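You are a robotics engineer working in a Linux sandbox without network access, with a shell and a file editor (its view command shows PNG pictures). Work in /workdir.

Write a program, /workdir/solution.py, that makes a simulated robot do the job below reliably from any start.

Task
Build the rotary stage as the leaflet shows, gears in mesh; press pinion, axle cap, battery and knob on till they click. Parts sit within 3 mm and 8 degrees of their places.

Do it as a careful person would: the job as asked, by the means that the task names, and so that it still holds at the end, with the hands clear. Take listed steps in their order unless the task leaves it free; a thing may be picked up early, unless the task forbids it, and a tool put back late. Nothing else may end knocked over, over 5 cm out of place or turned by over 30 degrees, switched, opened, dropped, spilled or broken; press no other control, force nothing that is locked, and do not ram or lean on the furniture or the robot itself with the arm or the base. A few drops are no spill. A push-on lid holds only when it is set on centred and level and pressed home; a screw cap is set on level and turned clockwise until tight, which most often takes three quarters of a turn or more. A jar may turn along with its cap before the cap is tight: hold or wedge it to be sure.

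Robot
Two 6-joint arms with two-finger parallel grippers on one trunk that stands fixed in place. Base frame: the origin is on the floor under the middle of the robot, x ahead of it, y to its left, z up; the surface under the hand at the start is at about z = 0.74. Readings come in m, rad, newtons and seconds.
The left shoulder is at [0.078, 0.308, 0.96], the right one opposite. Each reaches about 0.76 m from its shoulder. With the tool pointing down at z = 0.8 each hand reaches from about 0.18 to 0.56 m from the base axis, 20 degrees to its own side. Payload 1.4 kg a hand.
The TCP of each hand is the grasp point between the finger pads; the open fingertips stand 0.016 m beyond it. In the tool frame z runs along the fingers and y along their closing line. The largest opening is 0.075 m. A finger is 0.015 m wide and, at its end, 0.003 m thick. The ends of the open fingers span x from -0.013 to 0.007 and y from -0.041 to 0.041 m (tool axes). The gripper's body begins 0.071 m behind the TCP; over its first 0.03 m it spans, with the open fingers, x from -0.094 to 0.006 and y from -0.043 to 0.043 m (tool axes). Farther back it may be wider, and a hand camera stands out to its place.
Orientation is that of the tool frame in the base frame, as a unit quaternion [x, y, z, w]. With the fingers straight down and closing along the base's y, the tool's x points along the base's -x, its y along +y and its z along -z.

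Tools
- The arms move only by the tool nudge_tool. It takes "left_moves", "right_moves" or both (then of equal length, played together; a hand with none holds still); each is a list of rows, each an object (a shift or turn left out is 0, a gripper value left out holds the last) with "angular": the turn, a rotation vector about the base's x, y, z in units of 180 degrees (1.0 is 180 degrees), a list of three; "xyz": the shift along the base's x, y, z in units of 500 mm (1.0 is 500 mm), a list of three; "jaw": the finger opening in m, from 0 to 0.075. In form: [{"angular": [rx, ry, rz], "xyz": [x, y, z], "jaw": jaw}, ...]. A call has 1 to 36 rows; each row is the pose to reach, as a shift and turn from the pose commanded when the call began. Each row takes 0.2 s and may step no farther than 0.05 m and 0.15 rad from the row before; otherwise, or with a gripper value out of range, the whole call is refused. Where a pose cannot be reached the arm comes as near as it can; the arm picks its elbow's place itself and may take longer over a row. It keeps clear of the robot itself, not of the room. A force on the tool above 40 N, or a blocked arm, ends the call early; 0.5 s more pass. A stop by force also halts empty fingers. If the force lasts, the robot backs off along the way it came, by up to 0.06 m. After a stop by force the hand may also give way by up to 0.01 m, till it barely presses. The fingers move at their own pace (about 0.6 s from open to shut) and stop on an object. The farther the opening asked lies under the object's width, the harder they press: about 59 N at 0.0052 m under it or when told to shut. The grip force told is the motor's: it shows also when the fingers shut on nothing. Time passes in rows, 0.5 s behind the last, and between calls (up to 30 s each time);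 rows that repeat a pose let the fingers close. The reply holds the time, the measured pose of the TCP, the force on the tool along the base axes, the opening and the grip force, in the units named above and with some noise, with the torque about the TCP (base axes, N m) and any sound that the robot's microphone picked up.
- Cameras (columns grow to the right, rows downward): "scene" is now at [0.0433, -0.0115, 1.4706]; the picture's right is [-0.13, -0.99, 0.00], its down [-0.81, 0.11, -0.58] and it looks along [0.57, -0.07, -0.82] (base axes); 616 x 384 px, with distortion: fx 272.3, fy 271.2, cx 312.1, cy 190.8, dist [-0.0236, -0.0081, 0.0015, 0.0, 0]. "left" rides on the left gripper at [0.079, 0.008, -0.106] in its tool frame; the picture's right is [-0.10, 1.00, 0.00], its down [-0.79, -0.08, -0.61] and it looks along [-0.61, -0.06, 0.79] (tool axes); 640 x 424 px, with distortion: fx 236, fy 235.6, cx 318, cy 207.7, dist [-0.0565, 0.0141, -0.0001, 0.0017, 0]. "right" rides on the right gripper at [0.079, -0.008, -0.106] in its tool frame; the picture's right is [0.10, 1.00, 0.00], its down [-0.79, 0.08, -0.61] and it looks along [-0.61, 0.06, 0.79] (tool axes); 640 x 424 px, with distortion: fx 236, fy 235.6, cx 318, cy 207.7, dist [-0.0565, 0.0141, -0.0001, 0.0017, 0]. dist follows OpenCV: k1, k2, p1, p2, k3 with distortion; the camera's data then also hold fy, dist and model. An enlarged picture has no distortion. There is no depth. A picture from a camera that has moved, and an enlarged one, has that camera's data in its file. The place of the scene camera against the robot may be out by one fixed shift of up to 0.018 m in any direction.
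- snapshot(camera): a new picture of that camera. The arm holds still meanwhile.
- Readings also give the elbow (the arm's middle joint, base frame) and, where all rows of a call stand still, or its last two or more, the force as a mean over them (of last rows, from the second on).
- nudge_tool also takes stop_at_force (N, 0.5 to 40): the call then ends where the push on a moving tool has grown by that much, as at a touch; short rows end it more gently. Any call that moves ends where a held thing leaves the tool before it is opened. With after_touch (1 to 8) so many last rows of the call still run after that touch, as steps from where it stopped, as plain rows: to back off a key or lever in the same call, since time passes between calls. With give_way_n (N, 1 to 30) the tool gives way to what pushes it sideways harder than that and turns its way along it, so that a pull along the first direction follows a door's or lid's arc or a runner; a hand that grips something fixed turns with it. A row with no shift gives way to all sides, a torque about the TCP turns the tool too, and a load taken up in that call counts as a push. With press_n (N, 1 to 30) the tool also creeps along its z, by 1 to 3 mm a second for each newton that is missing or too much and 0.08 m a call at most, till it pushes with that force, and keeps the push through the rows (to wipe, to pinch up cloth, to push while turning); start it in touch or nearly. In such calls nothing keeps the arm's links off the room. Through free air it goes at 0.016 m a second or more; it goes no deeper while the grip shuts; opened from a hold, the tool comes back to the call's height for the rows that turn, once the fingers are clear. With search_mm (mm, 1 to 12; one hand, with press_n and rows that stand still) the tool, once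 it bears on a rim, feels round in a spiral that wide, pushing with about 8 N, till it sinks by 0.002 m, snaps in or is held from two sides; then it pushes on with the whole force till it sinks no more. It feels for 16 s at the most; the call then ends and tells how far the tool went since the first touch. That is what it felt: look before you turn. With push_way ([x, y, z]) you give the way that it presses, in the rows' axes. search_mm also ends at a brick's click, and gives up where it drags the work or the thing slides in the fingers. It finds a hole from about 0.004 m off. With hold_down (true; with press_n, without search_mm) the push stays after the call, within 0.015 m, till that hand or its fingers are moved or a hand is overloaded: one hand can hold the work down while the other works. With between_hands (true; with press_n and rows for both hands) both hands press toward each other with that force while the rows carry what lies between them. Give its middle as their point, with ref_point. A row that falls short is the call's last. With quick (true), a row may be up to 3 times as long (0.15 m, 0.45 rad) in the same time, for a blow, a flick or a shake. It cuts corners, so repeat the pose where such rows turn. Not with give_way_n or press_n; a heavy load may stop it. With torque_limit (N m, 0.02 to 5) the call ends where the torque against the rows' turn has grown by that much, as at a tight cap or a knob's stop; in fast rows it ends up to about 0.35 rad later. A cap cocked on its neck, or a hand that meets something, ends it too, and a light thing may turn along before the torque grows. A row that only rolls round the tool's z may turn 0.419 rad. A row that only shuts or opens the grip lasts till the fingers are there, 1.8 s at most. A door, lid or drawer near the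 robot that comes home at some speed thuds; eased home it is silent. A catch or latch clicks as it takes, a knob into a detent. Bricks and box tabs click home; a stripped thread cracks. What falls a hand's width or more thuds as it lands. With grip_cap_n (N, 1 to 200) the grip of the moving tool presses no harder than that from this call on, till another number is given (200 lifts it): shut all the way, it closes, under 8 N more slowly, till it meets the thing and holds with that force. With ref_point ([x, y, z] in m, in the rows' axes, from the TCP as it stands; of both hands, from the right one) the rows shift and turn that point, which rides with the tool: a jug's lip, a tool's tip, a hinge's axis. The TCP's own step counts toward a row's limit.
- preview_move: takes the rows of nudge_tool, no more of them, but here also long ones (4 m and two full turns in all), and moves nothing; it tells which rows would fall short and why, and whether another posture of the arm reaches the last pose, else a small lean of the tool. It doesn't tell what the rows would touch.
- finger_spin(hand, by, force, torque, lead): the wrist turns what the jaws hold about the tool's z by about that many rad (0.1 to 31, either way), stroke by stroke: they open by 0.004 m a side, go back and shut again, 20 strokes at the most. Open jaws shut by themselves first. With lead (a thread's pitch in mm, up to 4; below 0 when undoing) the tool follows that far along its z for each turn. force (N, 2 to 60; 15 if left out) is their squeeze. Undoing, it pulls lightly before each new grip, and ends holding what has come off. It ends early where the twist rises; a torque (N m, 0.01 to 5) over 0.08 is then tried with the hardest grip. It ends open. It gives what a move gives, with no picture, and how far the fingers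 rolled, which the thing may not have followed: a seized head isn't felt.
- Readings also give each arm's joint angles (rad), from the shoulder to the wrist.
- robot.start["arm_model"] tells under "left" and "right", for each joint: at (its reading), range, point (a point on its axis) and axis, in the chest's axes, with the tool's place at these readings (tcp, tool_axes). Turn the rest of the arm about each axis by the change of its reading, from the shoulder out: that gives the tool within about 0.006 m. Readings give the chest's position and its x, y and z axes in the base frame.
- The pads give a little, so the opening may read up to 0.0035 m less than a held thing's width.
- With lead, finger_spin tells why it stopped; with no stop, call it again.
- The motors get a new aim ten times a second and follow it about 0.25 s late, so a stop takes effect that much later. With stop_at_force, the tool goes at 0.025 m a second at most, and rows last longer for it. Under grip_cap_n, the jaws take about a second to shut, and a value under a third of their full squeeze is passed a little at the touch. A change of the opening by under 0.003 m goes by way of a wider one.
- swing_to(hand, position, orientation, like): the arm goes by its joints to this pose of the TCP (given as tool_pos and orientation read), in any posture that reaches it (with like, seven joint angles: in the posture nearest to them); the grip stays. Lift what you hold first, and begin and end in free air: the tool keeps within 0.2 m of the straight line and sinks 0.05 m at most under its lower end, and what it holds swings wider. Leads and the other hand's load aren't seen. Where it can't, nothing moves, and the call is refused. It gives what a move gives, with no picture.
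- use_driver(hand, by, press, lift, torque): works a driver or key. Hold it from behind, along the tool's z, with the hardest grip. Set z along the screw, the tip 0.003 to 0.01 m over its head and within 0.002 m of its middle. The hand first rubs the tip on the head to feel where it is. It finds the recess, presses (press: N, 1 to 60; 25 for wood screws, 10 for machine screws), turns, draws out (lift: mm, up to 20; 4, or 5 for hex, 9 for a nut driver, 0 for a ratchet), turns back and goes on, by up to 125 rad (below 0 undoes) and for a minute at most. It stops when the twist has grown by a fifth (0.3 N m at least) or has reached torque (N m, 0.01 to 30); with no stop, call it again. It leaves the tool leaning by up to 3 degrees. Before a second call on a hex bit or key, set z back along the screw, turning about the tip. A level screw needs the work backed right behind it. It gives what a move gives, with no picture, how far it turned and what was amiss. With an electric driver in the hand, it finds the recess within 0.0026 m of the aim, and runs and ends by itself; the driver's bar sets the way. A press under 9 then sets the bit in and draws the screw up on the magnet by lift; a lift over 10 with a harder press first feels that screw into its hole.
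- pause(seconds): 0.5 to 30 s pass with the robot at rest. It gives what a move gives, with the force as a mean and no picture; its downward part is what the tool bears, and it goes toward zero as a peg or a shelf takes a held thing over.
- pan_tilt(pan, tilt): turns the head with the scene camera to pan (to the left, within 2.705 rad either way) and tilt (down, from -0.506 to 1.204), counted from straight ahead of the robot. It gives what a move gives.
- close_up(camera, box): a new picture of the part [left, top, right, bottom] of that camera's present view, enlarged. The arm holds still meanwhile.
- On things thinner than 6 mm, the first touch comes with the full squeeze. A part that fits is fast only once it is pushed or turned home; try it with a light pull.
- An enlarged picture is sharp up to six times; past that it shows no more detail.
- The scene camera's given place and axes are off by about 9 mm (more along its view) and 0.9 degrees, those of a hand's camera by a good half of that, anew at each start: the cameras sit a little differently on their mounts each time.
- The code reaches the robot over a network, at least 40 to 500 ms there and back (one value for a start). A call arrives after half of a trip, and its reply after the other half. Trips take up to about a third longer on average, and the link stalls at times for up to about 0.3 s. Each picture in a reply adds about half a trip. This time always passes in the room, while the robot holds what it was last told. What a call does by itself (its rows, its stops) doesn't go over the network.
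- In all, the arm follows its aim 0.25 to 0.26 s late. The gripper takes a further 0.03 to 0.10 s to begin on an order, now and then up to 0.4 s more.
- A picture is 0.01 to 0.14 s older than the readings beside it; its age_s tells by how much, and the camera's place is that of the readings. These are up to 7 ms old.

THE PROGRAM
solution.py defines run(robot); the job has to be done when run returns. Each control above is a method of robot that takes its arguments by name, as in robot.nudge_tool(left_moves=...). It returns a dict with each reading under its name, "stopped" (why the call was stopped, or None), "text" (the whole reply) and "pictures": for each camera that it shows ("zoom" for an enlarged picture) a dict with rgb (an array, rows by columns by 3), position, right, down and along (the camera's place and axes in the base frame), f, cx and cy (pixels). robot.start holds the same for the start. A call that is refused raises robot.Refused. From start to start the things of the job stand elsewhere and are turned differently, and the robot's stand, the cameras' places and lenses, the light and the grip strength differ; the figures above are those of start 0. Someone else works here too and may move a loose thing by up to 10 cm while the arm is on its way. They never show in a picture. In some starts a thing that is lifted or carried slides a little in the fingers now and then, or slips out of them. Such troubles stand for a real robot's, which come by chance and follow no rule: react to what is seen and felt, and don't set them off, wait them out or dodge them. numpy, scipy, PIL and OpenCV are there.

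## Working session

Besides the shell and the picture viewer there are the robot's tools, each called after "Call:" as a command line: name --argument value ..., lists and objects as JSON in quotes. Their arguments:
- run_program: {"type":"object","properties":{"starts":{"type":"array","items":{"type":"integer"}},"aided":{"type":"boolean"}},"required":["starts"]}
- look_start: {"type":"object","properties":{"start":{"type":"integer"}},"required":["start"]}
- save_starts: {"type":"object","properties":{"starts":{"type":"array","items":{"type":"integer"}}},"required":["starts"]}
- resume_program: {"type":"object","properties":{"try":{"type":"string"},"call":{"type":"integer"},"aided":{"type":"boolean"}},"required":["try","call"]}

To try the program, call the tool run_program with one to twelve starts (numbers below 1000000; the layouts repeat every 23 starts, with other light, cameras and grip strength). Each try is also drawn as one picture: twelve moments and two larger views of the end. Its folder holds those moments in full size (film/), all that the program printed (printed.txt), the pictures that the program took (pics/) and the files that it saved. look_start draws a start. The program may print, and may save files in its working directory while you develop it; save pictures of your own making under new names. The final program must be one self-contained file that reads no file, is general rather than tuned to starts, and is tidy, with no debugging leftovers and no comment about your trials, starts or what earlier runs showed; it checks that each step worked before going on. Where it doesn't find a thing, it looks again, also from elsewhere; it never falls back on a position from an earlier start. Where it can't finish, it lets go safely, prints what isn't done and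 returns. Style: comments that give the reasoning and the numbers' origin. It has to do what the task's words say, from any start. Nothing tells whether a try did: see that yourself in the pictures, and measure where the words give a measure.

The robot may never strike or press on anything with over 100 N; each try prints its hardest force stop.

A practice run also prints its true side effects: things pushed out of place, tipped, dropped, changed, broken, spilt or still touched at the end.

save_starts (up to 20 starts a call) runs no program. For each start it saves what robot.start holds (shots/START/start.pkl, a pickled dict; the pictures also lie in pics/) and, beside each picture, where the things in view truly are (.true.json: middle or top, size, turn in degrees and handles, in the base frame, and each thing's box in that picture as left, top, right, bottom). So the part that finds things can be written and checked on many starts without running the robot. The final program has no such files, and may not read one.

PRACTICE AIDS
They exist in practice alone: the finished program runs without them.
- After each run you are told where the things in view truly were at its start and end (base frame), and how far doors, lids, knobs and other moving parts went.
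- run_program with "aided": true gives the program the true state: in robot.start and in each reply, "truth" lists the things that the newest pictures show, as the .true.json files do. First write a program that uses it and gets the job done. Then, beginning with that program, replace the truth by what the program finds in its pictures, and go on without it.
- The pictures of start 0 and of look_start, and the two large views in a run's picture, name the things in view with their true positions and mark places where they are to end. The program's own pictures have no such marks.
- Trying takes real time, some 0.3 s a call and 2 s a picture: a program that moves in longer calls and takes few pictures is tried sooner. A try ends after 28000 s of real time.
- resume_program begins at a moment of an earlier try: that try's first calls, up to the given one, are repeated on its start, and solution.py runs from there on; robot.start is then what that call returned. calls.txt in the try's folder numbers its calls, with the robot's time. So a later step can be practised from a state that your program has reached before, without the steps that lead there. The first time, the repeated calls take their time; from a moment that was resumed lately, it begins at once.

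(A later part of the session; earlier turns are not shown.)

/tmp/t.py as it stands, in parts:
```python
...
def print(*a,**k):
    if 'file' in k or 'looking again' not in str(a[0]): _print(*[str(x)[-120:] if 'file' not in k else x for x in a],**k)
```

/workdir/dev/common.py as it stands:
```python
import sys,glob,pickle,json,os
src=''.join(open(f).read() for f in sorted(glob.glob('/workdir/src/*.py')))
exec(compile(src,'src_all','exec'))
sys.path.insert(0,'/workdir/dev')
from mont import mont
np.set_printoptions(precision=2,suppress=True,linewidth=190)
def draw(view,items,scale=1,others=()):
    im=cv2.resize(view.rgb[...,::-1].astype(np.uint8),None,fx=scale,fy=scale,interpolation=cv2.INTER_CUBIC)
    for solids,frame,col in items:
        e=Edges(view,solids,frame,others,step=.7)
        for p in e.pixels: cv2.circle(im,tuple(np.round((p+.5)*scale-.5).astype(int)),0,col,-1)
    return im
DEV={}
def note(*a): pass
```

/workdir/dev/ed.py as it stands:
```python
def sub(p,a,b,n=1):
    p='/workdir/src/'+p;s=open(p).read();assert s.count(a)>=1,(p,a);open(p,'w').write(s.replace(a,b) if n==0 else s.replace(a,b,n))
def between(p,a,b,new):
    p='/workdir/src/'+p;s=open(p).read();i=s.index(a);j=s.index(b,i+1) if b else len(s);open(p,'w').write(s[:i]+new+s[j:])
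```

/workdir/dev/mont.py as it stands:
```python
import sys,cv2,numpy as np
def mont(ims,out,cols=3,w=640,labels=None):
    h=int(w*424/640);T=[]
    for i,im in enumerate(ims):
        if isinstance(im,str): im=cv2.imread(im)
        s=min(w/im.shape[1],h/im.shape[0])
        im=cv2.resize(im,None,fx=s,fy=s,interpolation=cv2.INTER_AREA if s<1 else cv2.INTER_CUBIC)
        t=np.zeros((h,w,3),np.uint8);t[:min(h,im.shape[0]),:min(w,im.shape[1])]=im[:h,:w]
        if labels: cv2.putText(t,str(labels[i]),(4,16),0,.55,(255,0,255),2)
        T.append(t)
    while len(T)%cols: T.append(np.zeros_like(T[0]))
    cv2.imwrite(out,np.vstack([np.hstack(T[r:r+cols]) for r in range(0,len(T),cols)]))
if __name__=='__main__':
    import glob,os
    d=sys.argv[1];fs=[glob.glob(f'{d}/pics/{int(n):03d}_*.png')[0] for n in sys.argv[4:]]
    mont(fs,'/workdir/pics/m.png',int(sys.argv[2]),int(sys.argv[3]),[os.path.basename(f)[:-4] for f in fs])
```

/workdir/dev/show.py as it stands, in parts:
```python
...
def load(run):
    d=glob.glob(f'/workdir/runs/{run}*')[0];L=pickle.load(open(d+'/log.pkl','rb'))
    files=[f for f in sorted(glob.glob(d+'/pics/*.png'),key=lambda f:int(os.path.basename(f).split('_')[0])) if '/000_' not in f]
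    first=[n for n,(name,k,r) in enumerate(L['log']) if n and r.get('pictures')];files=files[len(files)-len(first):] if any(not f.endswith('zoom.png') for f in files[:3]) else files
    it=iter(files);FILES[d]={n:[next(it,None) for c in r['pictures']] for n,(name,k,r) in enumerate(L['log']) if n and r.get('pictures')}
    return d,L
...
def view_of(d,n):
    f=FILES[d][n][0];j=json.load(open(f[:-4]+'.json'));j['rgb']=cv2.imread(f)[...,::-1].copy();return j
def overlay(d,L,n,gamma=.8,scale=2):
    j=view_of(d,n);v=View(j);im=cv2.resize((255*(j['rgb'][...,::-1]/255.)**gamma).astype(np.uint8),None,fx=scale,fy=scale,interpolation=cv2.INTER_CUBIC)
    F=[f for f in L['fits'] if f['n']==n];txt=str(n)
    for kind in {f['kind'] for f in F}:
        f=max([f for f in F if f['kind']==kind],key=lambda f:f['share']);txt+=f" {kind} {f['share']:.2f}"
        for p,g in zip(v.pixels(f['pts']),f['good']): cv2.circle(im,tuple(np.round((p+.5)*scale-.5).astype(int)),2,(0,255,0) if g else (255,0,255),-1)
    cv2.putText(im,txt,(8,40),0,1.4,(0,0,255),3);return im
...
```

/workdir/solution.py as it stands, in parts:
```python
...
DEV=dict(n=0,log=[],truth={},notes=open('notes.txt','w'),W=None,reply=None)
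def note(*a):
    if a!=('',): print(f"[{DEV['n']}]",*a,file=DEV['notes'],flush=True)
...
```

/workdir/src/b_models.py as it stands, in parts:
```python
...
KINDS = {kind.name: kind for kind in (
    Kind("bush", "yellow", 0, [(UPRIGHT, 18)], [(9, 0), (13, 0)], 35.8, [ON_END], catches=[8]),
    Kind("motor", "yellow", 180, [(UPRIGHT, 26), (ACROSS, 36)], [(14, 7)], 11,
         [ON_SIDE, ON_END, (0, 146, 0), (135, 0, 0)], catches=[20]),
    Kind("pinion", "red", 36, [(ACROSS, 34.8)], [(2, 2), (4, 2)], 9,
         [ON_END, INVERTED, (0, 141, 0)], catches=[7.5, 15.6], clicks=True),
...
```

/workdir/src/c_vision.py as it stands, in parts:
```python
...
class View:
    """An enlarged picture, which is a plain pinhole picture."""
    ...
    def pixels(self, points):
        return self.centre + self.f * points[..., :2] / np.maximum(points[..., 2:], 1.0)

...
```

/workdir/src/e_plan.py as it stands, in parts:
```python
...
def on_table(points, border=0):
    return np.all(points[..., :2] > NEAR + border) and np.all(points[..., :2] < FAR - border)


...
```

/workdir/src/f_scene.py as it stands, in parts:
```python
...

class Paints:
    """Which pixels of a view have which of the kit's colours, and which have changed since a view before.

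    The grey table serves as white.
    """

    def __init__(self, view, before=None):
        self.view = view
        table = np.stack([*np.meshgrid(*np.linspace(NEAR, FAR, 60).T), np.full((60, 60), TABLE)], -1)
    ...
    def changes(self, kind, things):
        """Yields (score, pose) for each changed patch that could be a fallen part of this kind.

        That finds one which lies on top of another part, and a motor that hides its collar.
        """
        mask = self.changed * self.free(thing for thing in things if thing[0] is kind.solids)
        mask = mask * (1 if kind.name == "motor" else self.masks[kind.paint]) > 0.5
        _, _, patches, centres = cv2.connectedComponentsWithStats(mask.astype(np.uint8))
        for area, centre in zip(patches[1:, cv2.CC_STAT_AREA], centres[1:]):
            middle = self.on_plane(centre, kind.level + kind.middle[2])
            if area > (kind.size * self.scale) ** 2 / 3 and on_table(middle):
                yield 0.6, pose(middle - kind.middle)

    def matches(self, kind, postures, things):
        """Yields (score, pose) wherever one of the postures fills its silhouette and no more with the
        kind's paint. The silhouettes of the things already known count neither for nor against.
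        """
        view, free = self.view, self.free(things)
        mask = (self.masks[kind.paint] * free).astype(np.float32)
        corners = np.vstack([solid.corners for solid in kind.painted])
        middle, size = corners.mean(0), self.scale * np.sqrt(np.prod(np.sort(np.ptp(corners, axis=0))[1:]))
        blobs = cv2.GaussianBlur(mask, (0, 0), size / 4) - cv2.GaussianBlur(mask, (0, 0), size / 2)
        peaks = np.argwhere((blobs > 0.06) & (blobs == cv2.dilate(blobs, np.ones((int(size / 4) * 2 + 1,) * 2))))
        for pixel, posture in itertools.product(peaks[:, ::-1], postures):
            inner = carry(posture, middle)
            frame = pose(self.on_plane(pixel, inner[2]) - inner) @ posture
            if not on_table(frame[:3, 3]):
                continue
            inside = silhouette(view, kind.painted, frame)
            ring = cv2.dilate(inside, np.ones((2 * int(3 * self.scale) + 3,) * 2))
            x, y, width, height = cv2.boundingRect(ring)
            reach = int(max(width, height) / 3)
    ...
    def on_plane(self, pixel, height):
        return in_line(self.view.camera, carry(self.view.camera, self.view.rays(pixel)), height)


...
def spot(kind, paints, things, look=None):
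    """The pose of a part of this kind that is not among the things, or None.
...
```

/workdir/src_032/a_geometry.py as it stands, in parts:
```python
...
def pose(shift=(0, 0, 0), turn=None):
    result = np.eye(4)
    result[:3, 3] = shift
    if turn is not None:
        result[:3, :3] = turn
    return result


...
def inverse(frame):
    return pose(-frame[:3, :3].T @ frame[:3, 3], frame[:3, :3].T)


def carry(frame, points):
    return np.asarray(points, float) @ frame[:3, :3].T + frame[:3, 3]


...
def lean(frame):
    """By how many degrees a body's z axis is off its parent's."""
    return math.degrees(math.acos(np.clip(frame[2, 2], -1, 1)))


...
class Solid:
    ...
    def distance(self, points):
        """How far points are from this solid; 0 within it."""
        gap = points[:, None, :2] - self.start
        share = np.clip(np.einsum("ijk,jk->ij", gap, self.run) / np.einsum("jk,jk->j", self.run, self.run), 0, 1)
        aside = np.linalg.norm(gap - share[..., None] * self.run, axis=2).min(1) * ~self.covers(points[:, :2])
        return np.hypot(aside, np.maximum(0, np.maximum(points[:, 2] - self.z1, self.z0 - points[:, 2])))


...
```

```bash
cd /workdir; cat > dev/final.sh <<'EOF'
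#!/bin/bash
cd /workdir; cat src/*.py | grep -v '#DBG$' > solution.py; python3 -m py_compile solution.py && wc -l solution.py; grep -n 'note(\|DEV\|spy' solution.py
EOF
chmod +x dev/final.sh; dev/final.sh; cat dev/summ.py dev/dsum.py dev/show.py
```

```text
1997 solution.py
"""summ.py RUNPREFIX : anomalies of a batch"""
import sys,glob,re
for d in sorted(glob.glob(f'/workdir/runs/{sys.argv[1]}*')):
    try: L=open(d+'/notes.txt').read().split('\n')
    except FileNotFoundError: continue
    print('==',d.split('/')[-1],L[-2].split(']')[0]+']',open(d+'/printed.txt').read().strip().split('\n')[-1][:100])
    ats=0;last=''
    def flush():
        if ats>6: print('     ',last,'sights',ats)
    for l in L:
        m=re.match(r'\[\d+\] (\w+) (left|right) tilt (\d+) width (\S+) cost (\S+)',l)
        if m:
            flush();ats=0;last=m.group(0)
            if m.group(4)=='0' or float(m.group(5))>3.5: print('  ',l[:150])
        elif '   at ' in l or ']   at' in l: ats+=1
        sc=re.search(r'(locate \w+|load|inspect (?!pinion 0.00|idler 0.00)\w+|base) (\d\.\d\d)',l)
        if 'TROUBLE' in l or 'Traceback' in l or 'Error' in l or 'not found' in l or ('!!' in l and 'snap' not in l) or 'UNSEEN' in l or 'FINAL' in l or (sc and float(sc.group(2))<0.62): print('  ',l[:190])
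    flush()
    import pickle,numpy as np,math
    try: P=pickle.load(open(d+'/log.pkl','rb'))
    except Exception: continue
    T=[r['truth'] for n,k,r in P['log'] if r.get('pictures') and r.get('truth')]
    if not T: continue
    base=[t for tt in T for t in tt if t['name']=='stage base'];b=base[-1];a=math.radians(b['yaw'])
    R=np.array([[math.cos(a),math.sin(a)],[-math.sin(a),math.cos(a)]])
    S=[('brass bush',0,0,0,0,0),('gear motor',62.53,-2.21,0,0,180),('red pinion',62.53,-2.21,24,7.2,36),('yellow idler gear',46.94,27.1,23.8,15,30),('axle cap',46.94,27.1,34,0,0),('blue drive gear',0,0,24,0,15),*[('roller post',70*math.cos(math.radians(x)),70*math.sin(math.radians(x)),0,0,0) for x in (85,200,312)],('stage battery',-28,-74,0,0,180),('speed knob',79,-79,6,0,0),('stage platter',0,0,39,0,180)]
    out=[];ph=[]
    for name,x,y,z,yaw,per in S:
        c=next(([t for t in tt if t['name']==name] for tt in T[::-1] if sum(t['name']==name for t in tt)>=(3 if 'post' in name else 1)),[])
        if not c: continue
        off=lambda t:np.r_[R@(1e3*(np.array(t['centre'][:2])-b['centre'][:2]))-(x,y),1e3*t['foot_top_z'][0]-752-z]
        t=min(c,key=lambda t:np.linalg.norm(off(t)));e=np.linalg.norm(off(t));dy=(t['yaw']-b['yaw']-yaw+per/2)%per-per/2 if per else 0
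        if per in(36,30,15): ph.append(round(dy))
        if e>2.1 or t['tilt']>1 or (per==180 and abs(dy)>2): out.append(f"{name} {np.round(off(t))} tilt {t['tilt']} yaw {dy:.0f}")
    print('   END',out or 'all seated','phases',ph,'base moved',round(1e3*math.dist(base[0]['centre'],b['centre'])))
import sys,glob,re
for d in sorted(glob.glob(f'/workdir/runs/{sys.argv[1]}*')):
    print('==',d.split('/')[-1]);out='';last=''
    for l in open(d+'/notes.txt'):
        n=l.split(']')[0][1:]
        m=re.search(r'DROPPED (\w+) (\S+) \[(.*)\]',l)
        if m: out+=f"[{n}] {m.group(1)} at {[round(float(x)) for x in m.group(3).split()[:2]]}:"
        m=re.search(r'survey (\w+) \[(.*)\].*lean (\d+)',l)
        if m and out: out+=f" {m.group(1)[:3]}{[round(float(x)) for x in m.group(2).split()]}L{m.group(3)}"
        m=re.match(r'\[\d+\] (\w+) (left|right) tilt (\d+) width (\S+) cost (\S+)',l)
        if m and out and m.group(5)!=last: out+=f" c{m.group(5)}";last=m.group(5)
        if 'TROUBLE' in l and 'dropped' not in l: out+=f" [{n}]!"+l.split('TROUBLE ')[1].strip()[4:42]
        if 'ADOPT' in l: out+=' ADOPT'
        if 'Error' in l: out+=l
        if 'STEP DONE' in l:
            if out: print(out[:700],'OK')
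            out='';last=''
    if out: print(out[:900],'FAILED')
"""show.py RUN cols width n... : pictures of calls with the best fit drawn (green good, red not)"""
from common import *
def load(run):
    d=glob.glob(f'/workdir/runs/{run}*')[0];L=pickle.load(open(d+'/log.pkl','rb'))
    files=[f for f in sorted(glob.glob(d+'/pics/*.png'),key=lambda f:int(os.path.basename(f).split('_')[0])) if '/000_' not in f]
    first=[n for n,(name,k,r) in enumerate(L['log']) if n and r.get('pictures')];files=files[len(files)-len(first):] if any(not f.endswith('zoom.png') for f in files[:3]) else files
    it=iter(files);FILES[d]={n:[next(it,None) for c in r['pictures']] for n,(name,k,r) in enumerate(L['log']) if n and r.get('pictures')}
    return d,L
FILES={}
def view_of(d,n):
    f=FILES[d][n][0];j=json.load(open(f[:-4]+'.json'));j['rgb']=cv2.imread(f)[...,::-1].copy();return j
def overlay(d,L,n,gamma=.8,scale=2):
    j=view_of(d,n);v=View(j);im=cv2.resize((255*(j['rgb'][...,::-1]/255.)**gamma).astype(np.uint8),None,fx=scale,fy=scale,interpolation=cv2.INTER_CUBIC)
    F=[f for f in L['fits'] if f['n']==n];txt=str(n)
    for kind in {f['kind'] for f in F}:
        f=max([f for f in F if f['kind']==kind],key=lambda f:f['share']);txt+=f" {kind} {f['share']:.2f}"
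        for p,g in zip(v.pixels(f['pts']),f['good']): cv2.circle(im,tuple(np.round((p+.5)*scale-.5).astype(int)),2,(0,255,0) if g else (255,0,255),-1)
    cv2.putText(im,txt,(8,40),0,1.4,(0,0,255),3);return im
if __name__=='__main__':
    d,L=load(sys.argv[1]);mont([overlay(d,L,int(n)) for n in sys.argv[4:]],'/workdir/pics/m.png',int(sys.argv[2]),int(sys.argv[3]))
```

Call:
run_program --starts '[96,98]' --aided true

```text
start 96: the program ran to its end; ended at 723 s after 455 calls; force stops 0; side effects: none; picture: runs/034_start96/film.png
truly, at the start (base frame, m): roller post middle [0.471, 0.331, 0.764], turned -149.0 degrees; roller post middle [0.303, 0.234, 0.764], turned 120.0 degrees; roller post middle [0.358, 0.324, 0.764], turned -82.0 degrees; brass bush middle [0.429, 0.39, 0.752], turned 118.0 degrees; gear motor middle [0.309, -0.149, 0.756], turned 125.0 degrees; yellow idler gear middle [0.665, -0.263, 0.745], turned 156.0 degrees; blue drive gear middle [0.533, -0.285, 0.752], turned 113.0 degrees; stage platter middle [0.465, 0.177, 0.759], turned -77.0 degrees; red pinion middle [0.362, -0.316, 0.749], turned 176.0 degrees; axle cap middle [0.316, -0.033, 0.746], turned -15.0 degrees; stage battery middle [0.38, -0.373, 0.752], turned -163.0 degrees; speed knob middle [0.609, -0.164, 0.748], turned 45.0 degrees; stage base middle [0.468, -0.055, 0.767], turned -90.0 degrees; platter rest middle [0.465, 0.177, 0.75], turned -87.0 degrees
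truly, at the end (base frame, m): roller post middle [0.416, -0.101, 0.776], turned 131.0 degrees; roller post middle [0.538, -0.061, 0.776], turned 60.0 degrees; roller post middle [0.444, 0.01, 0.776], turned -42.0 degrees; brass bush middle [0.468, -0.055, 0.764], turned 98.0 degrees; gear motor middle [0.466, -0.117, 0.768], turned 90.0 degrees; yellow idler gear middle [0.495, -0.101, 0.781], turned 180.0 degrees; blue drive gear middle [0.468, -0.055, 0.788], turned 134.0 degrees; stage platter middle [0.469, -0.055, 0.799], turned -90.0 degrees; red pinion middle [0.466, -0.117, 0.785], turned -162.0 degrees; axle cap middle [0.495, -0.102, 0.792], turned -114.0 degrees; stage battery middle [0.394, -0.027, 0.764], turned -90.0 degrees; speed knob middle [0.389, -0.134, 0.767], turned 25.0 degrees; beech test block middle [0.363, -0.795, 0.757], turned -85.0 degrees; bouillon box middle [0.463, -0.795, 0.756], turned -96.0 degrees
the battery is not in the fingers as it should be; looking again
The rotary stage is built.

start 98: the program ran to its end; ended at 650 s after 422 calls; force stops 0; side effects: none; picture: runs/034_start98/film.png
truly, at the start (base frame, m): roller post middle [0.345, 0.207, 0.764], turned 172.0 degrees; roller post middle [0.434, 0.462, 0.764], turned -48.0 degrees; roller post middle [0.296, 0.213, 0.764], turned -152.0 degrees; brass bush middle [0.31, 0.048, 0.752], turned 162.0 degrees; gear motor middle [0.578, -0.278, 0.756], turned 113.0 degrees; yellow idler gear middle [0.329, -0.067, 0.745], turned -180.0 degrees; blue drive gear middle [0.586, -0.128, 0.752], turned -139.0 degrees; stage platter middle [0.491, 0.294, 0.759], turned -81.0 degrees; red pinion middle [0.382, -0.284, 0.749], turned -127.0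 degrees; axle cap middle [0.621, -0.009, 0.746], turned 33.0 degrees; stage battery middle [0.447, -0.188, 0.752], turned 114.0 degrees; speed knob middle [0.341, -0.138, 0.748], turned 148.0 degrees; stage base middle [0.468, 0.045, 0.767], turned -90.0 degrees; platter rest middle [0.491, 0.294, 0.75], turned -91.0 degrees
truly, at the end (base frame, m): roller post middle [0.416, -0.002, 0.776], turned 91.0 degrees; roller post middle [0.537, 0.039, 0.776], turned -167.0 degrees; roller post middle [0.444, 0.111, 0.776], turned -152.0 degrees; brass bush middle [0.468, 0.045, 0.764], turned -53.0 degrees; gear motor middle [0.466, -0.018, 0.768], turned 90.0 degrees; yellow idler gear middle [0.496, -0.002, 0.781], turned 90.0 degrees; blue drive gear middle [0.468, 0.045, 0.788], turned -120.0 degrees; stage platter middle [0.468, 0.045, 0.799], turned -90.0 degrees; red pinion middle [0.466, -0.018, 0.785], turned -162.0 degrees; axle cap middle [0.495, -0.002, 0.792], turned -27.0 degrees; stage battery middle [0.394, 0.073, 0.764], turned 90.0 degrees; speed knob middle [0.389, -0.034, 0.767], turned 149.0 degrees; beech test block middle [0.363, -0.695, 0.757], turned -85.0 degrees; bouillon box middle [0.463, -0.695, 0.756], turned -96.0 degrees; platter rest middle [0.491, 0.294, 0.75], turned -91.0 degrees; gelatin box middle [0.568, -0.695, 0.755], turned -82.0 degrees
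The rotary stage is built.
```

```bash
cd /workdir; cp solution.py /workdir/dev/clean_034.py; python3 dev/dsum.py 033 | cut -c1-600; cat dev/common.py dev/t40.py dev/plan_test.py; ls runs/033_start73 runs/033_start73/film
```

```text
== 033_start73
[42] bush at [-123, -10]: bus[-123, 22, -4]L90 [51]!and can get at the bush [57]!and can get at the bush [63]!and can get at the bush [69]!and can get at the bush [75]!and can get at the bush [81]!and can get at the bush [87]!and can get at the bush OK
== 033_start75
[45] bush at [0, -44]: bus[-16, -184, -4]L90 c4.8 bus[200, -161, -3]L90 c1.9 c2.2 OK
[129] motor at [58, -3]: mot[82, 11, 1]L0 c1.8 c1.0 OK
[188] pinion at [73, -2]: pin[127, 4, -13]L0 c0.2 OK
[244] idler at [78, -51]: idl[154, -74, -12]L0 c0.3 OK
[302] cap at [61, 67]: cap[63, 82, 12]L108 c6.0 c5.9 cap[132, -118, -12]L0 c0.8 OK
 [394]!right arm was stopped on its way: stop c0.3 OK
[447] post at [-55, -13]: pos[-216, -98, -2]L90 c0.4 OK
[516] post at [-90, -49]: pos[-99, -52, -1]L0 pos[-225, -48, -9]L88 c0.0 OK
 [560]!and can get at the post [566]!and can get at the post [572]!and can get at the post [578]!and can get at the post [584]!and can get at the post [590]!and can get at the post [596]!and can get at the post [602]!and can get at the post OK
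== 033_start78
[43] bush at [-7, -2]: bus[-29, -12, -1]L0 c0.6 OK
[111] motor at [95, -18]: [150]!motor is nowhere to be seen [182]!motor is nowhere to be seen [218]!motor is nowhere to be seen [251]!motor is nowhere to be seen mot[-433, -225, 17]L146 c7.3 c6.8 [290]!left camera doesn't show the motor whe mot[-449, -211, 2]L90 c5.9 [325]!left camera doesn't show the motor whe mot[236, -131, -4]L0 c0.8 [351]!right camera doesn't show the motor wh OK
import sys,glob,pickle,json,os
src=''.join(open(f).read() for f in sorted(glob.glob('/workdir/src/*.py')))
exec(compile(src,'src_all','exec'))
sys.path.insert(0,'/workdir/dev')
from mont import mont
np.set_printoptions(precision=2,suppress=True,linewidth=190)
def draw(view,items,scale=1,others=()):
    im=cv2.resize(view.rgb[...,::-1].astype(np.uint8),None,fx=scale,fy=scale,interpolation=cv2.INTER_CUBIC)
    for solids,frame,col in items:
        e=Edges(view,solids,frame,others,step=.7)
        for p in e.pixels: cv2.circle(im,tuple(np.round((p+.5)*scale-.5).astype(int)),0,col,-1)
    return im
DEV={}
def note(*a): pass
from show import *
import time
np.set_printoptions(precision=1,suppress=True,linewidth=200)
import common
common.note=print
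def V(d,L,n):
    v=View(view_of(d,n));v.camera=L['cams'][n];v.height_doubt=.7;return v
for run,name,a,b in (('032_start75','motor',None,105),('032_start73','bush',None,47)):
    d,L=load(run)
    tiles=[n for n,(nm,k,r) in enumerate(L['log']) if nm=='close_up' and k['camera']=='scene' and k['box']==L['log'][b][1]['box']]
    a=max(n for n in tiles if n<b);print(run,a,b)
    P=[Paints(V(d,L,b+k),V(d,L,a+k)) for k in range(4)]
    things=[(KINDS[n].solids,f) for n,f,me in [p for p in L['plans'] if p[0]<b][-1][4] if not me]
    def look(m,margin):
        print(' look',m)
        return max((p.view for p in P),key=lambda v:np.minimum(*(lambda px:(px,v.size-px))(v.pixels(carry(inverse(v.camera),m)))).min())
    t0=time.time();f=spot(KINDS[name],P,things,look);print(None if f is None else (f[:3,3],lean(f)),time.time()-t0)
from common import *
import time
NAMES={'roller post':'post','brass bush':'bush','gear motor':'motor','yellow idler gear':'idler','blue drive gear':'gear','stage platter':'platter','red pinion':'pinion','axle cap':'cap','stage battery':'battery','speed knob':'knob'}
class R: pass
def world(s):
    r=R();r.start=pickle.load(open(f'../shots/{s}/start.pkl','rb'));T=json.load(open(f'../shots/{s}/pics/000_scene.true.json'))['things']
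    b=[t for t in T if t['name']=='stage base'][0];W=inverse(upright(b['centre'][0]*1e3,b['centre'][1]*1e3,752,b['yaw']))
    link=Link(r);hands=[Hand(link,s) for s in SHOULDERS]
    for h in hands: h.stand(W)
    parts=[Part(KINDS[NAMES[t['name']]],W@upright(t['centre'][0]*1e3,t['centre'][1]*1e3,760 if 'platter' in t['name'] else 740,t['yaw'])) for t in T if t['name'] in NAMES]
    return hands,parts,W
if __name__=='__main__':
  for s in map(int,sys.argv[1:]):
    hands,parts,W=world(s);out=[];t0=time.time()
    for name,seat in STEPS:
        c=[p for p in parts if p.kind.name==name and not p.seated]
        if not c: out.append(name+' ?');continue
        p=c[0];things=[(BASE,np.eye(4)),(DECK,W)]+[(q.kind.solids,q.frame) for q in parts if q is not p]
        txt=name
        for k in range(5):
            m=Planner(hands,p,things,[]).first_move(seat)
            if m.cost>=IMPOSSIBLE: txt+=' XXX';p.frame=seat;break
            t=p.frame@m.grip;e=m.hand.angles_for(t)[2];g=m.goal if m.width else pose(m.goal)@p.frame;e2=m.hand.angles_for(g@m.grip)[2]
            txt+=f' {m.hand.side[0]}{180-lean(t):.0f}:{min(m.cost,99):.1f}'+(f'(e{e:.0f},{e2:.0f})' if min(e,e2)<28 else '')+('' if m.width else f'DRAG{np.linalg.norm(m.goal):.0f}');p.frame=g
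            if m.to_seat: break
        p.seated=True
        if k or m.cost>2.5: out.append(txt)
    print(s,f'{time.time()-t0:.0f}s',' | '.join(out))
runs/033_start73:
calls.txt
film
film.png
log.pkl
notes.txt
pics
printed.txt
solution.py

runs/033_start73/film:
00_0s.png
01_27s.png
02_46s.png
03_59s.png
04_79s.png
05_91s.png
06_96s.png
07_110s.png
08_140s.png
09_167s.png
10_198s.png
11_214s.png
```

```bash
cd /workdir/dev; cat > /tmp/a.py <<'EOF'
from show import *
ims=[]
for run,n0 in (('033_start73',45),('033_start75',554),('033_start78',112)):
    d,L=load(run)
    ns=[n for n in range(n0,n0+16) if L['log'][n][0]=='close_up' and L['log'][n][1]['camera']=='scene']
    print(run,ns,[L['log'][n][1]['box'] for n in ns[:9]])
EOF
python3 - < /tmp/a.py; sed -n '/^\[11[0-9]\]/,/^\[15[0-9]\]/p' ../runs/033_start78/notes.txt | cut -c1-250 | head -30
```

```text
033_start73 [46, 47, 48, 49, 50, 51, 52, 53, 54, 55, 56, 57, 58, 59, 60] [[250, 137, 397, 229], [304, 77, 525, 214], [113, 82, 338, 222], [82, 147, 348, 312], [307, 139, 567, 301], [231, 143, 333, 207], [250, 137, 397, 229], [304, 77, 525, 214], [113, 82, 338, 222]]
033_start75 [555, 556, 557, 558, 559, 560, 561, 562, 563, 564, 565, 566, 567, 568, 569] [[244, 148, 380, 233], [299, 104, 511, 236], [130, 87, 334, 215], [86, 144, 327, 294], [283, 166, 535, 323], [186, 171, 289, 235], [244, 148, 380, 233], [299, 104, 511, 236], [130, 87, 334, 215]]
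033_start78 [115, 116, 117, 118, 119, 120] [[228, 199, 364, 284], [273, 139, 470, 262], [91, 160, 310, 297], [53, 212, 329, 384], [281, 193, 523, 344], [293, 210, 396, 274]]
[111] DROPPED motor 0.46 [ 94.9 -18.4  72.8]
[111] TROUBLE dropped 
[120]    postures [(0.33, 0), (0.29, 0), (0.33, 90), (0.29, 90), (0.27, 146), (0.36, 134)]
[120]   not found: motor
[123]   not found: motor
[125]   not found: motor
[129]    postures [(-0.02, 146), (0.0, 0), (0.0, 90), (0.0, 90), (0.04, 146), (0.0, 135), (-0.1, 135), (0.22, 148)]
[130]    postures [(0.35, 89), (0.26, 1), (0.33, 90), (0.33, 89), (0.32, 146), (0.31, 137)]
[131]    postures [(0.29, 90), (0.24, 0), (0.28, 90), (0.37, 90), (0.32, 146), (0.34, 137)]
[132]    postures [(0.39, 89), (0.31, 1), (0.38, 90), (0.35, 89), (0.33, 146), (0.29, 137)]
[133]    postures [(-0.07, 90), (0.01, 0), (0.34, 0), (-0.1, 90), (0.42, 90), (0.0, 90), (0.3, 90), (0.1, 146), (0.43, 146), (-0.3, 135), (0.43, 135), (0.51, 139), (0.29, 133)]
[134]    postures [(-0.27, 90), (0.0, 0), (0.49, 0), (-0.3, 90), (0.0, 90), (-0.3, 90), (0.0, 90), (-0.3, 146), (0.33, 146), (-0.3, 135), (0.0, 135), (0.44, 162), (0.49, 8)]
[134]   not found: motor
[139]   not found: motor
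[142]    postures [(0.03, 146), (0.0, 0), (0.0, 90), (0.0, 90), (0.0, 146), (0.0, 135)]
[143]    postures [(0.03, 90), (0.0, 0), (0.0, 90), (0.0, 90), (0.0, 146), (0.0, 135)]
[144]    postures [(0.03, 90), (0.0, 0), (0.0, 90), (0.0, 90), (0.0, 146), (0.0, 135)]
[145]    postures [(0.03, 90), (0.0, 0), (0.0, 90), (0.0, 90), (0.0, 146), (0.0, 135)]
[146]    postures [(0.33, 146), (0.47, 0), (0.58, 90), (0.59, 90), (0.34, 146), (0.39, 135)]
[147]    postures [(0.03, 90), (0.0, 0), (0.0, 90), (0.0, 90), (0.0, 146), (0.0, 135)]
[147]   not found: motor
[150]   not found: motor
```

```bash
cd /workdir/dev; python3 - <<'EOF'
from show import *
ims=[]
for run,n in (('033_start73',51),('033_start75',560),('033_start78',120),('033_start78',115)):
    d,L=load(run);ims.append(overlay(d,L,n) if n!=115 else cv2.resize(view_of(d,n)['rgb'][...,::-1],None,fx=2,fy=2))
mont(ims,'/workdir/pics/m.png',2,760)
EOF
```

```text
(no output)
```

View /workdir/pics/m.png

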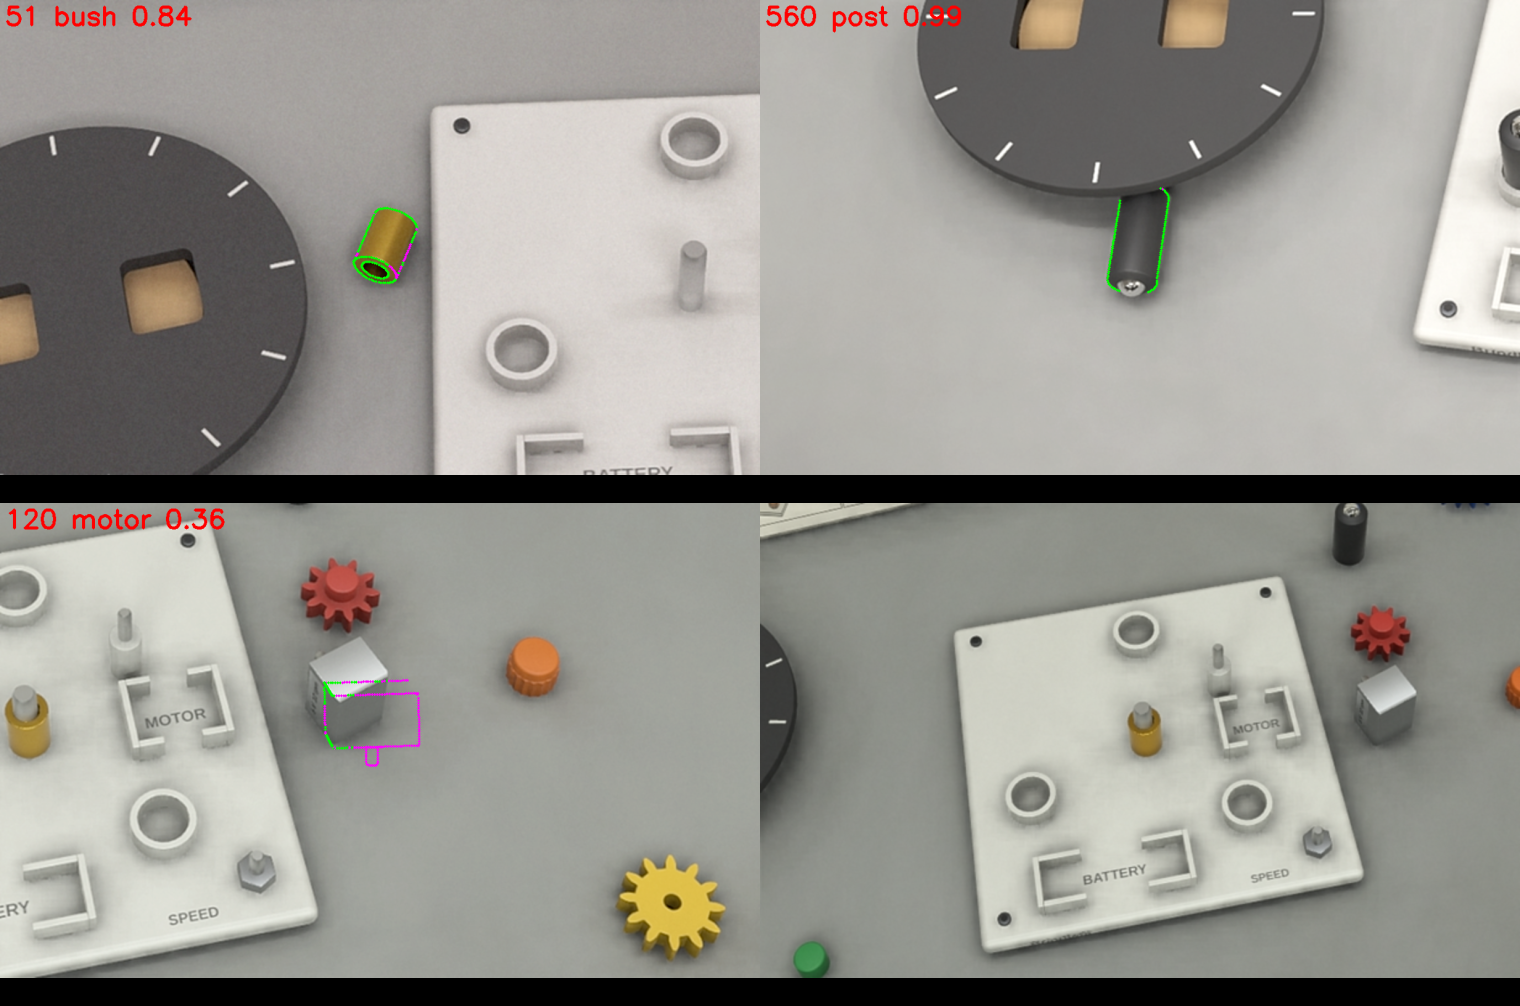

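```bash
cd /workdir/dev; cat > t41.py <<'EOF'
from show import *
import time
np.set_printoptions(precision=1,suppress=True,linewidth=200)
import common
common.note=print
def V(d,L,n):
    v=View(view_of(d,n));v.camera=L['cams'][n];v.height_doubt=.7;return v
for run,name,b in (('033_start78','motor',116),('032_start75','motor',105),):
    d,L=load(run)
    tiles=[n for n,(nm,k,r) in enumerate(L['log']) if nm=='close_up' and k['camera']=='scene' and k['box']==L['log'][b][1]['box']]
    a=max(n for n in tiles if n<b);print(run,a,b)
    P=[Paints(V(d,L,b+k),V(d,L,a+k)) for k in range(4)]
    pl=[p for p in L['plans'] if p[0]<b][-1][4]
    print('was',[f[:3,3] for n,f,me in pl if me])
    things=[(KINDS[n].solids,f) for n,f,me in pl if not me]
    def look(m,margin):
        print(' look',m)
        return max((p.view for p in P),key=lambda v:np.minimum(*(lambda px:(px,v.size-px))(v.pixels(carry(inverse(v.camera),m)))).min())
    t0=time.time();f=spot(KINDS[name],P,things,look);print(None if f is None else (f[:3,3],lean(f)),time.time()-t0)
    if run=='033_start78': mont([np.maximum(p.view.rgb[...,::-1]*.7,(255*p.changed)[...,None]*(0,0,1)).astype(np.uint8) for p in P],'/workdir/pics/m.png',2,700)
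EOF
python3 t41.py
```

```text
033_start78 96 116
was [array([161.5, -54.8, -11.7])]
 look [146.7 -29.9  -1. ]
   postures [(0.52, 0), (0.59, 0), (0.63, 90), (0.73, 90), (0.74, 146), (0.65, 135)]
(array([132.7, -19.6,  16.5]), 145.99999999999991) 4.6196794509887695
032_start75 85 105
was [array([323.5, 109.7, -11.5])]
 look [319.5 102.4  -1. ]
   postures [(0.03, 0), (0.0, 0), (0.0, 90), (0.0, 90), (0.0, 146), (0.0, 135)]
 look [167.1  -0.1  -1. ]
   postures [(0.45, 0), (0.53, 1), (0.65, 90), (0.63, 90), (0.94, 147), (0.65, 135)]
(array([173.4,   2.7,  16.4]), 146.00000000000009) 9.529706001281738
```

View /workdir/pics/m.png

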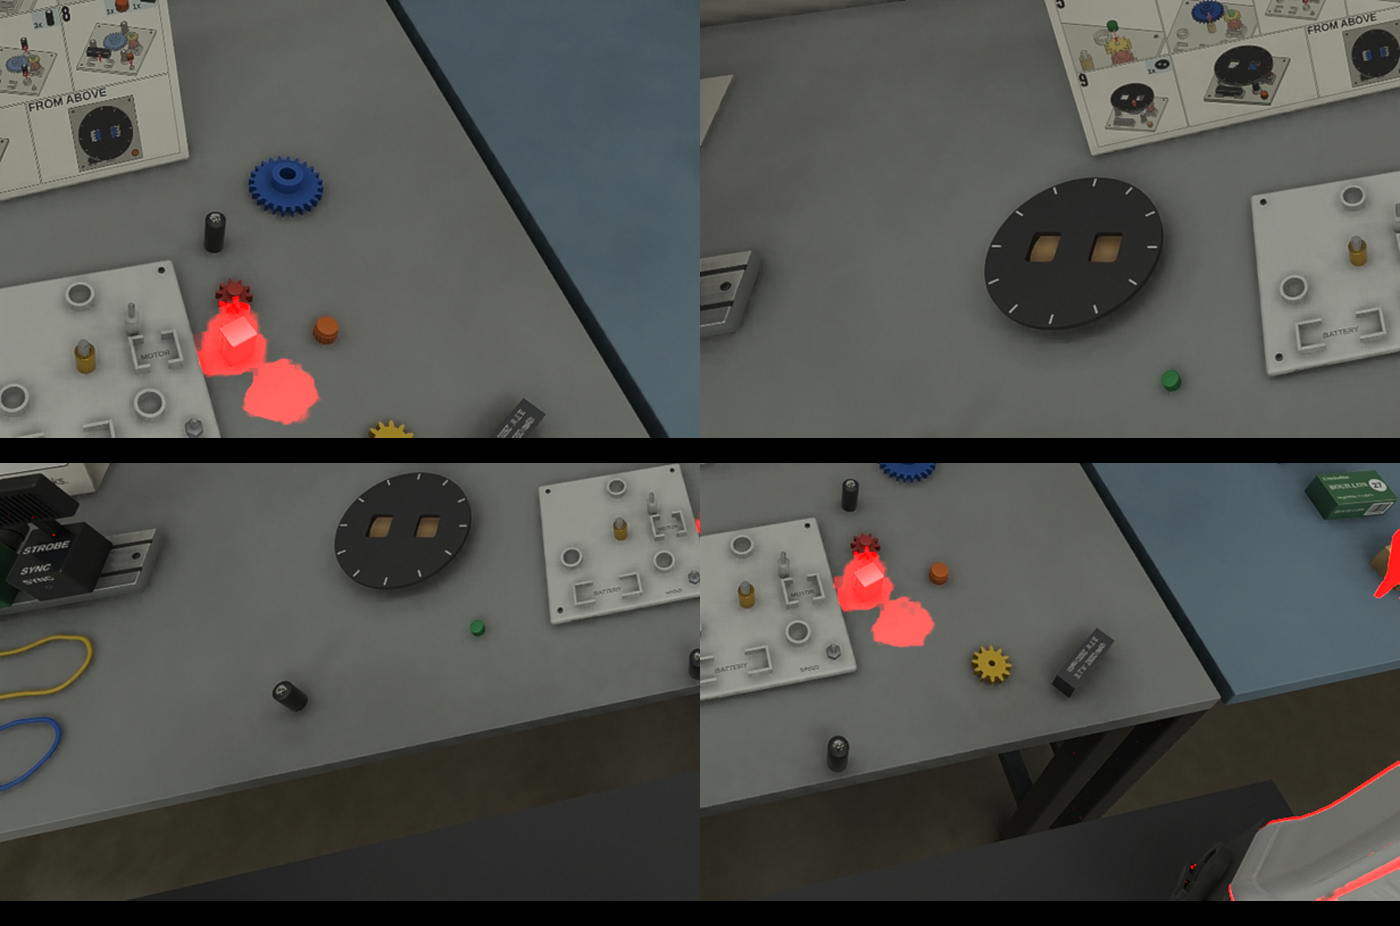

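```bash
cd /workdir/dev; cat ed.py; cat > /tmp/e.py <<'EOF'
from ed import *
between('f_scene','''        _, _, patches, centres = cv2''','''    def matches(''','''        # Where it lay and where it lies may run together, so each thick spot counts.
        size = kind.size * self.scale
        thickness = cv2.GaussianBlur(cv2.distanceTransform(mask.astype(np.uint8), cv2.DIST_L2, 5), (0, 0), size / 4)
        for pixel in summits(thickness, size / 6, size / 2):
            middle = self.on_plane(pixel, kind.level + kind.middle[2])
            if on_table(middle):
                yield 0.6, pose(middle - kind.middle)

''')
sub('f_scene','''        peaks = np.argwhere((blobs > 0.06) & (blobs == cv2.dilate(blobs, np.ones((int(size / 4) * 2 + 1,) * 2))))
        for pixel, posture in itertools.product(peaks[:, ::-1], postures):''','''        for pixel, posture in itertools.product(summits(blobs, 0.06, size / 4), postures):''')
sub('f_scene','''class Paints:''','''def summits(image, least, apart):
    """The pixels at which an image is higher than least and than all within some distance."""
    return np.argwhere((image > least) & (image == cv2.dilate(image, np.ones((2 * int(apart) + 1,) * 2))))[:, ::-1]


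class Paints:''')
EOF
python3 - < /tmp/e.py; grep -n -A16 'def changes' ../src/f_scene.py; python3 t41.py
```

```text
def sub(p,a,b,n=1):
    p='/workdir/src/'+p;s=open(p).read();assert s.count(a)>=1,(p,a);open(p,'w').write(s.replace(a,b) if n==0 else s.replace(a,b,n))
def between(p,a,b,new):
    p='/workdir/src/'+p;s=open(p).read();i=s.index(a);j=s.index(b,i+1) if b else len(s);open(p,'w').write(s[:i]+new+s[j:])
48:    def changes(self, kind, things):
49-        """Yields (score, pose) for each changed patch that could be a fallen part of this kind.
50-
51-        That finds one which lies on top of another part, and a motor that hides its collar.
52-        """
53-        mask = self.changed * self.free(thing for thing in things if thing[0] is kind.solids)
54-        mask = mask * (1 if kind.name == "motor" else self.masks[kind.paint]) > 0.5
55-        _, _, patches, centres = cv2.connectedComponentsWithStats(mask.astype(np.uint8))
56-        for area, centre in zip(patches[1:, cv2.CC_STAT_AREA], centres[1:]):
57-            middle = self.on_plane(centre, kind.level + kind.middle[2])
58-            if area > (kind.size * self.scale) ** 2 / 3 and on_table(middle):
59-                yield 0.6, pose(middle - kind.middle)
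60-
61-    def matches(self, kind, postures, things):
62-        """Yields (score, pose) wherever one of the postures fills its silhouette and no more with the
63-        kind's paint. The silhouettes of the things already known count neither for nor against.
64-        """
033_start78 96 116
was [array([161.5, -54.8, -11.7])]
 look [146.7 -29.9  -1. ]
   postures [(0.52, 0), (0.59, 0), (0.63, 90), (0.73, 90), (0.74, 146), (0.65, 135)]
(array([132.7, -19.6,  16.5]), 145.99999999999991) 4.273871183395386
032_start75 85 105
was [array([323.5, 109.7, -11.5])]
 look [319.5 102.4  -1. ]
   postures [(0.03, 0), (0.0, 0), (0.0, 90), (0.0, 90), (0.0, 146), (0.0, 135)]
 look [167.1  -0.1  -1. ]
   postures [(0.45, 0), (0.53, 1), (0.65, 90), (0.63, 90), (0.94, 147), (0.65, 135)]
(array([173.4,   2.7,  16.4]), 146.00000000000009) 7.76364803314209Traceback (most recent call last):
  File "<stdin>", line 2, in <module>
  File "/workdir/dev/ed.py", line 4, in between
    p='/workdir/src/'+p;s=open(p).read();i=s.index(a);j=s.index(b,i+1) if b else len(s);open(p,'w').write(s[:i]+new+s[j:])
                          ~~~~^^^
FileNotFoundError: [Errno 2] No such file or directory: '/workdir/src/f_scene'
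```

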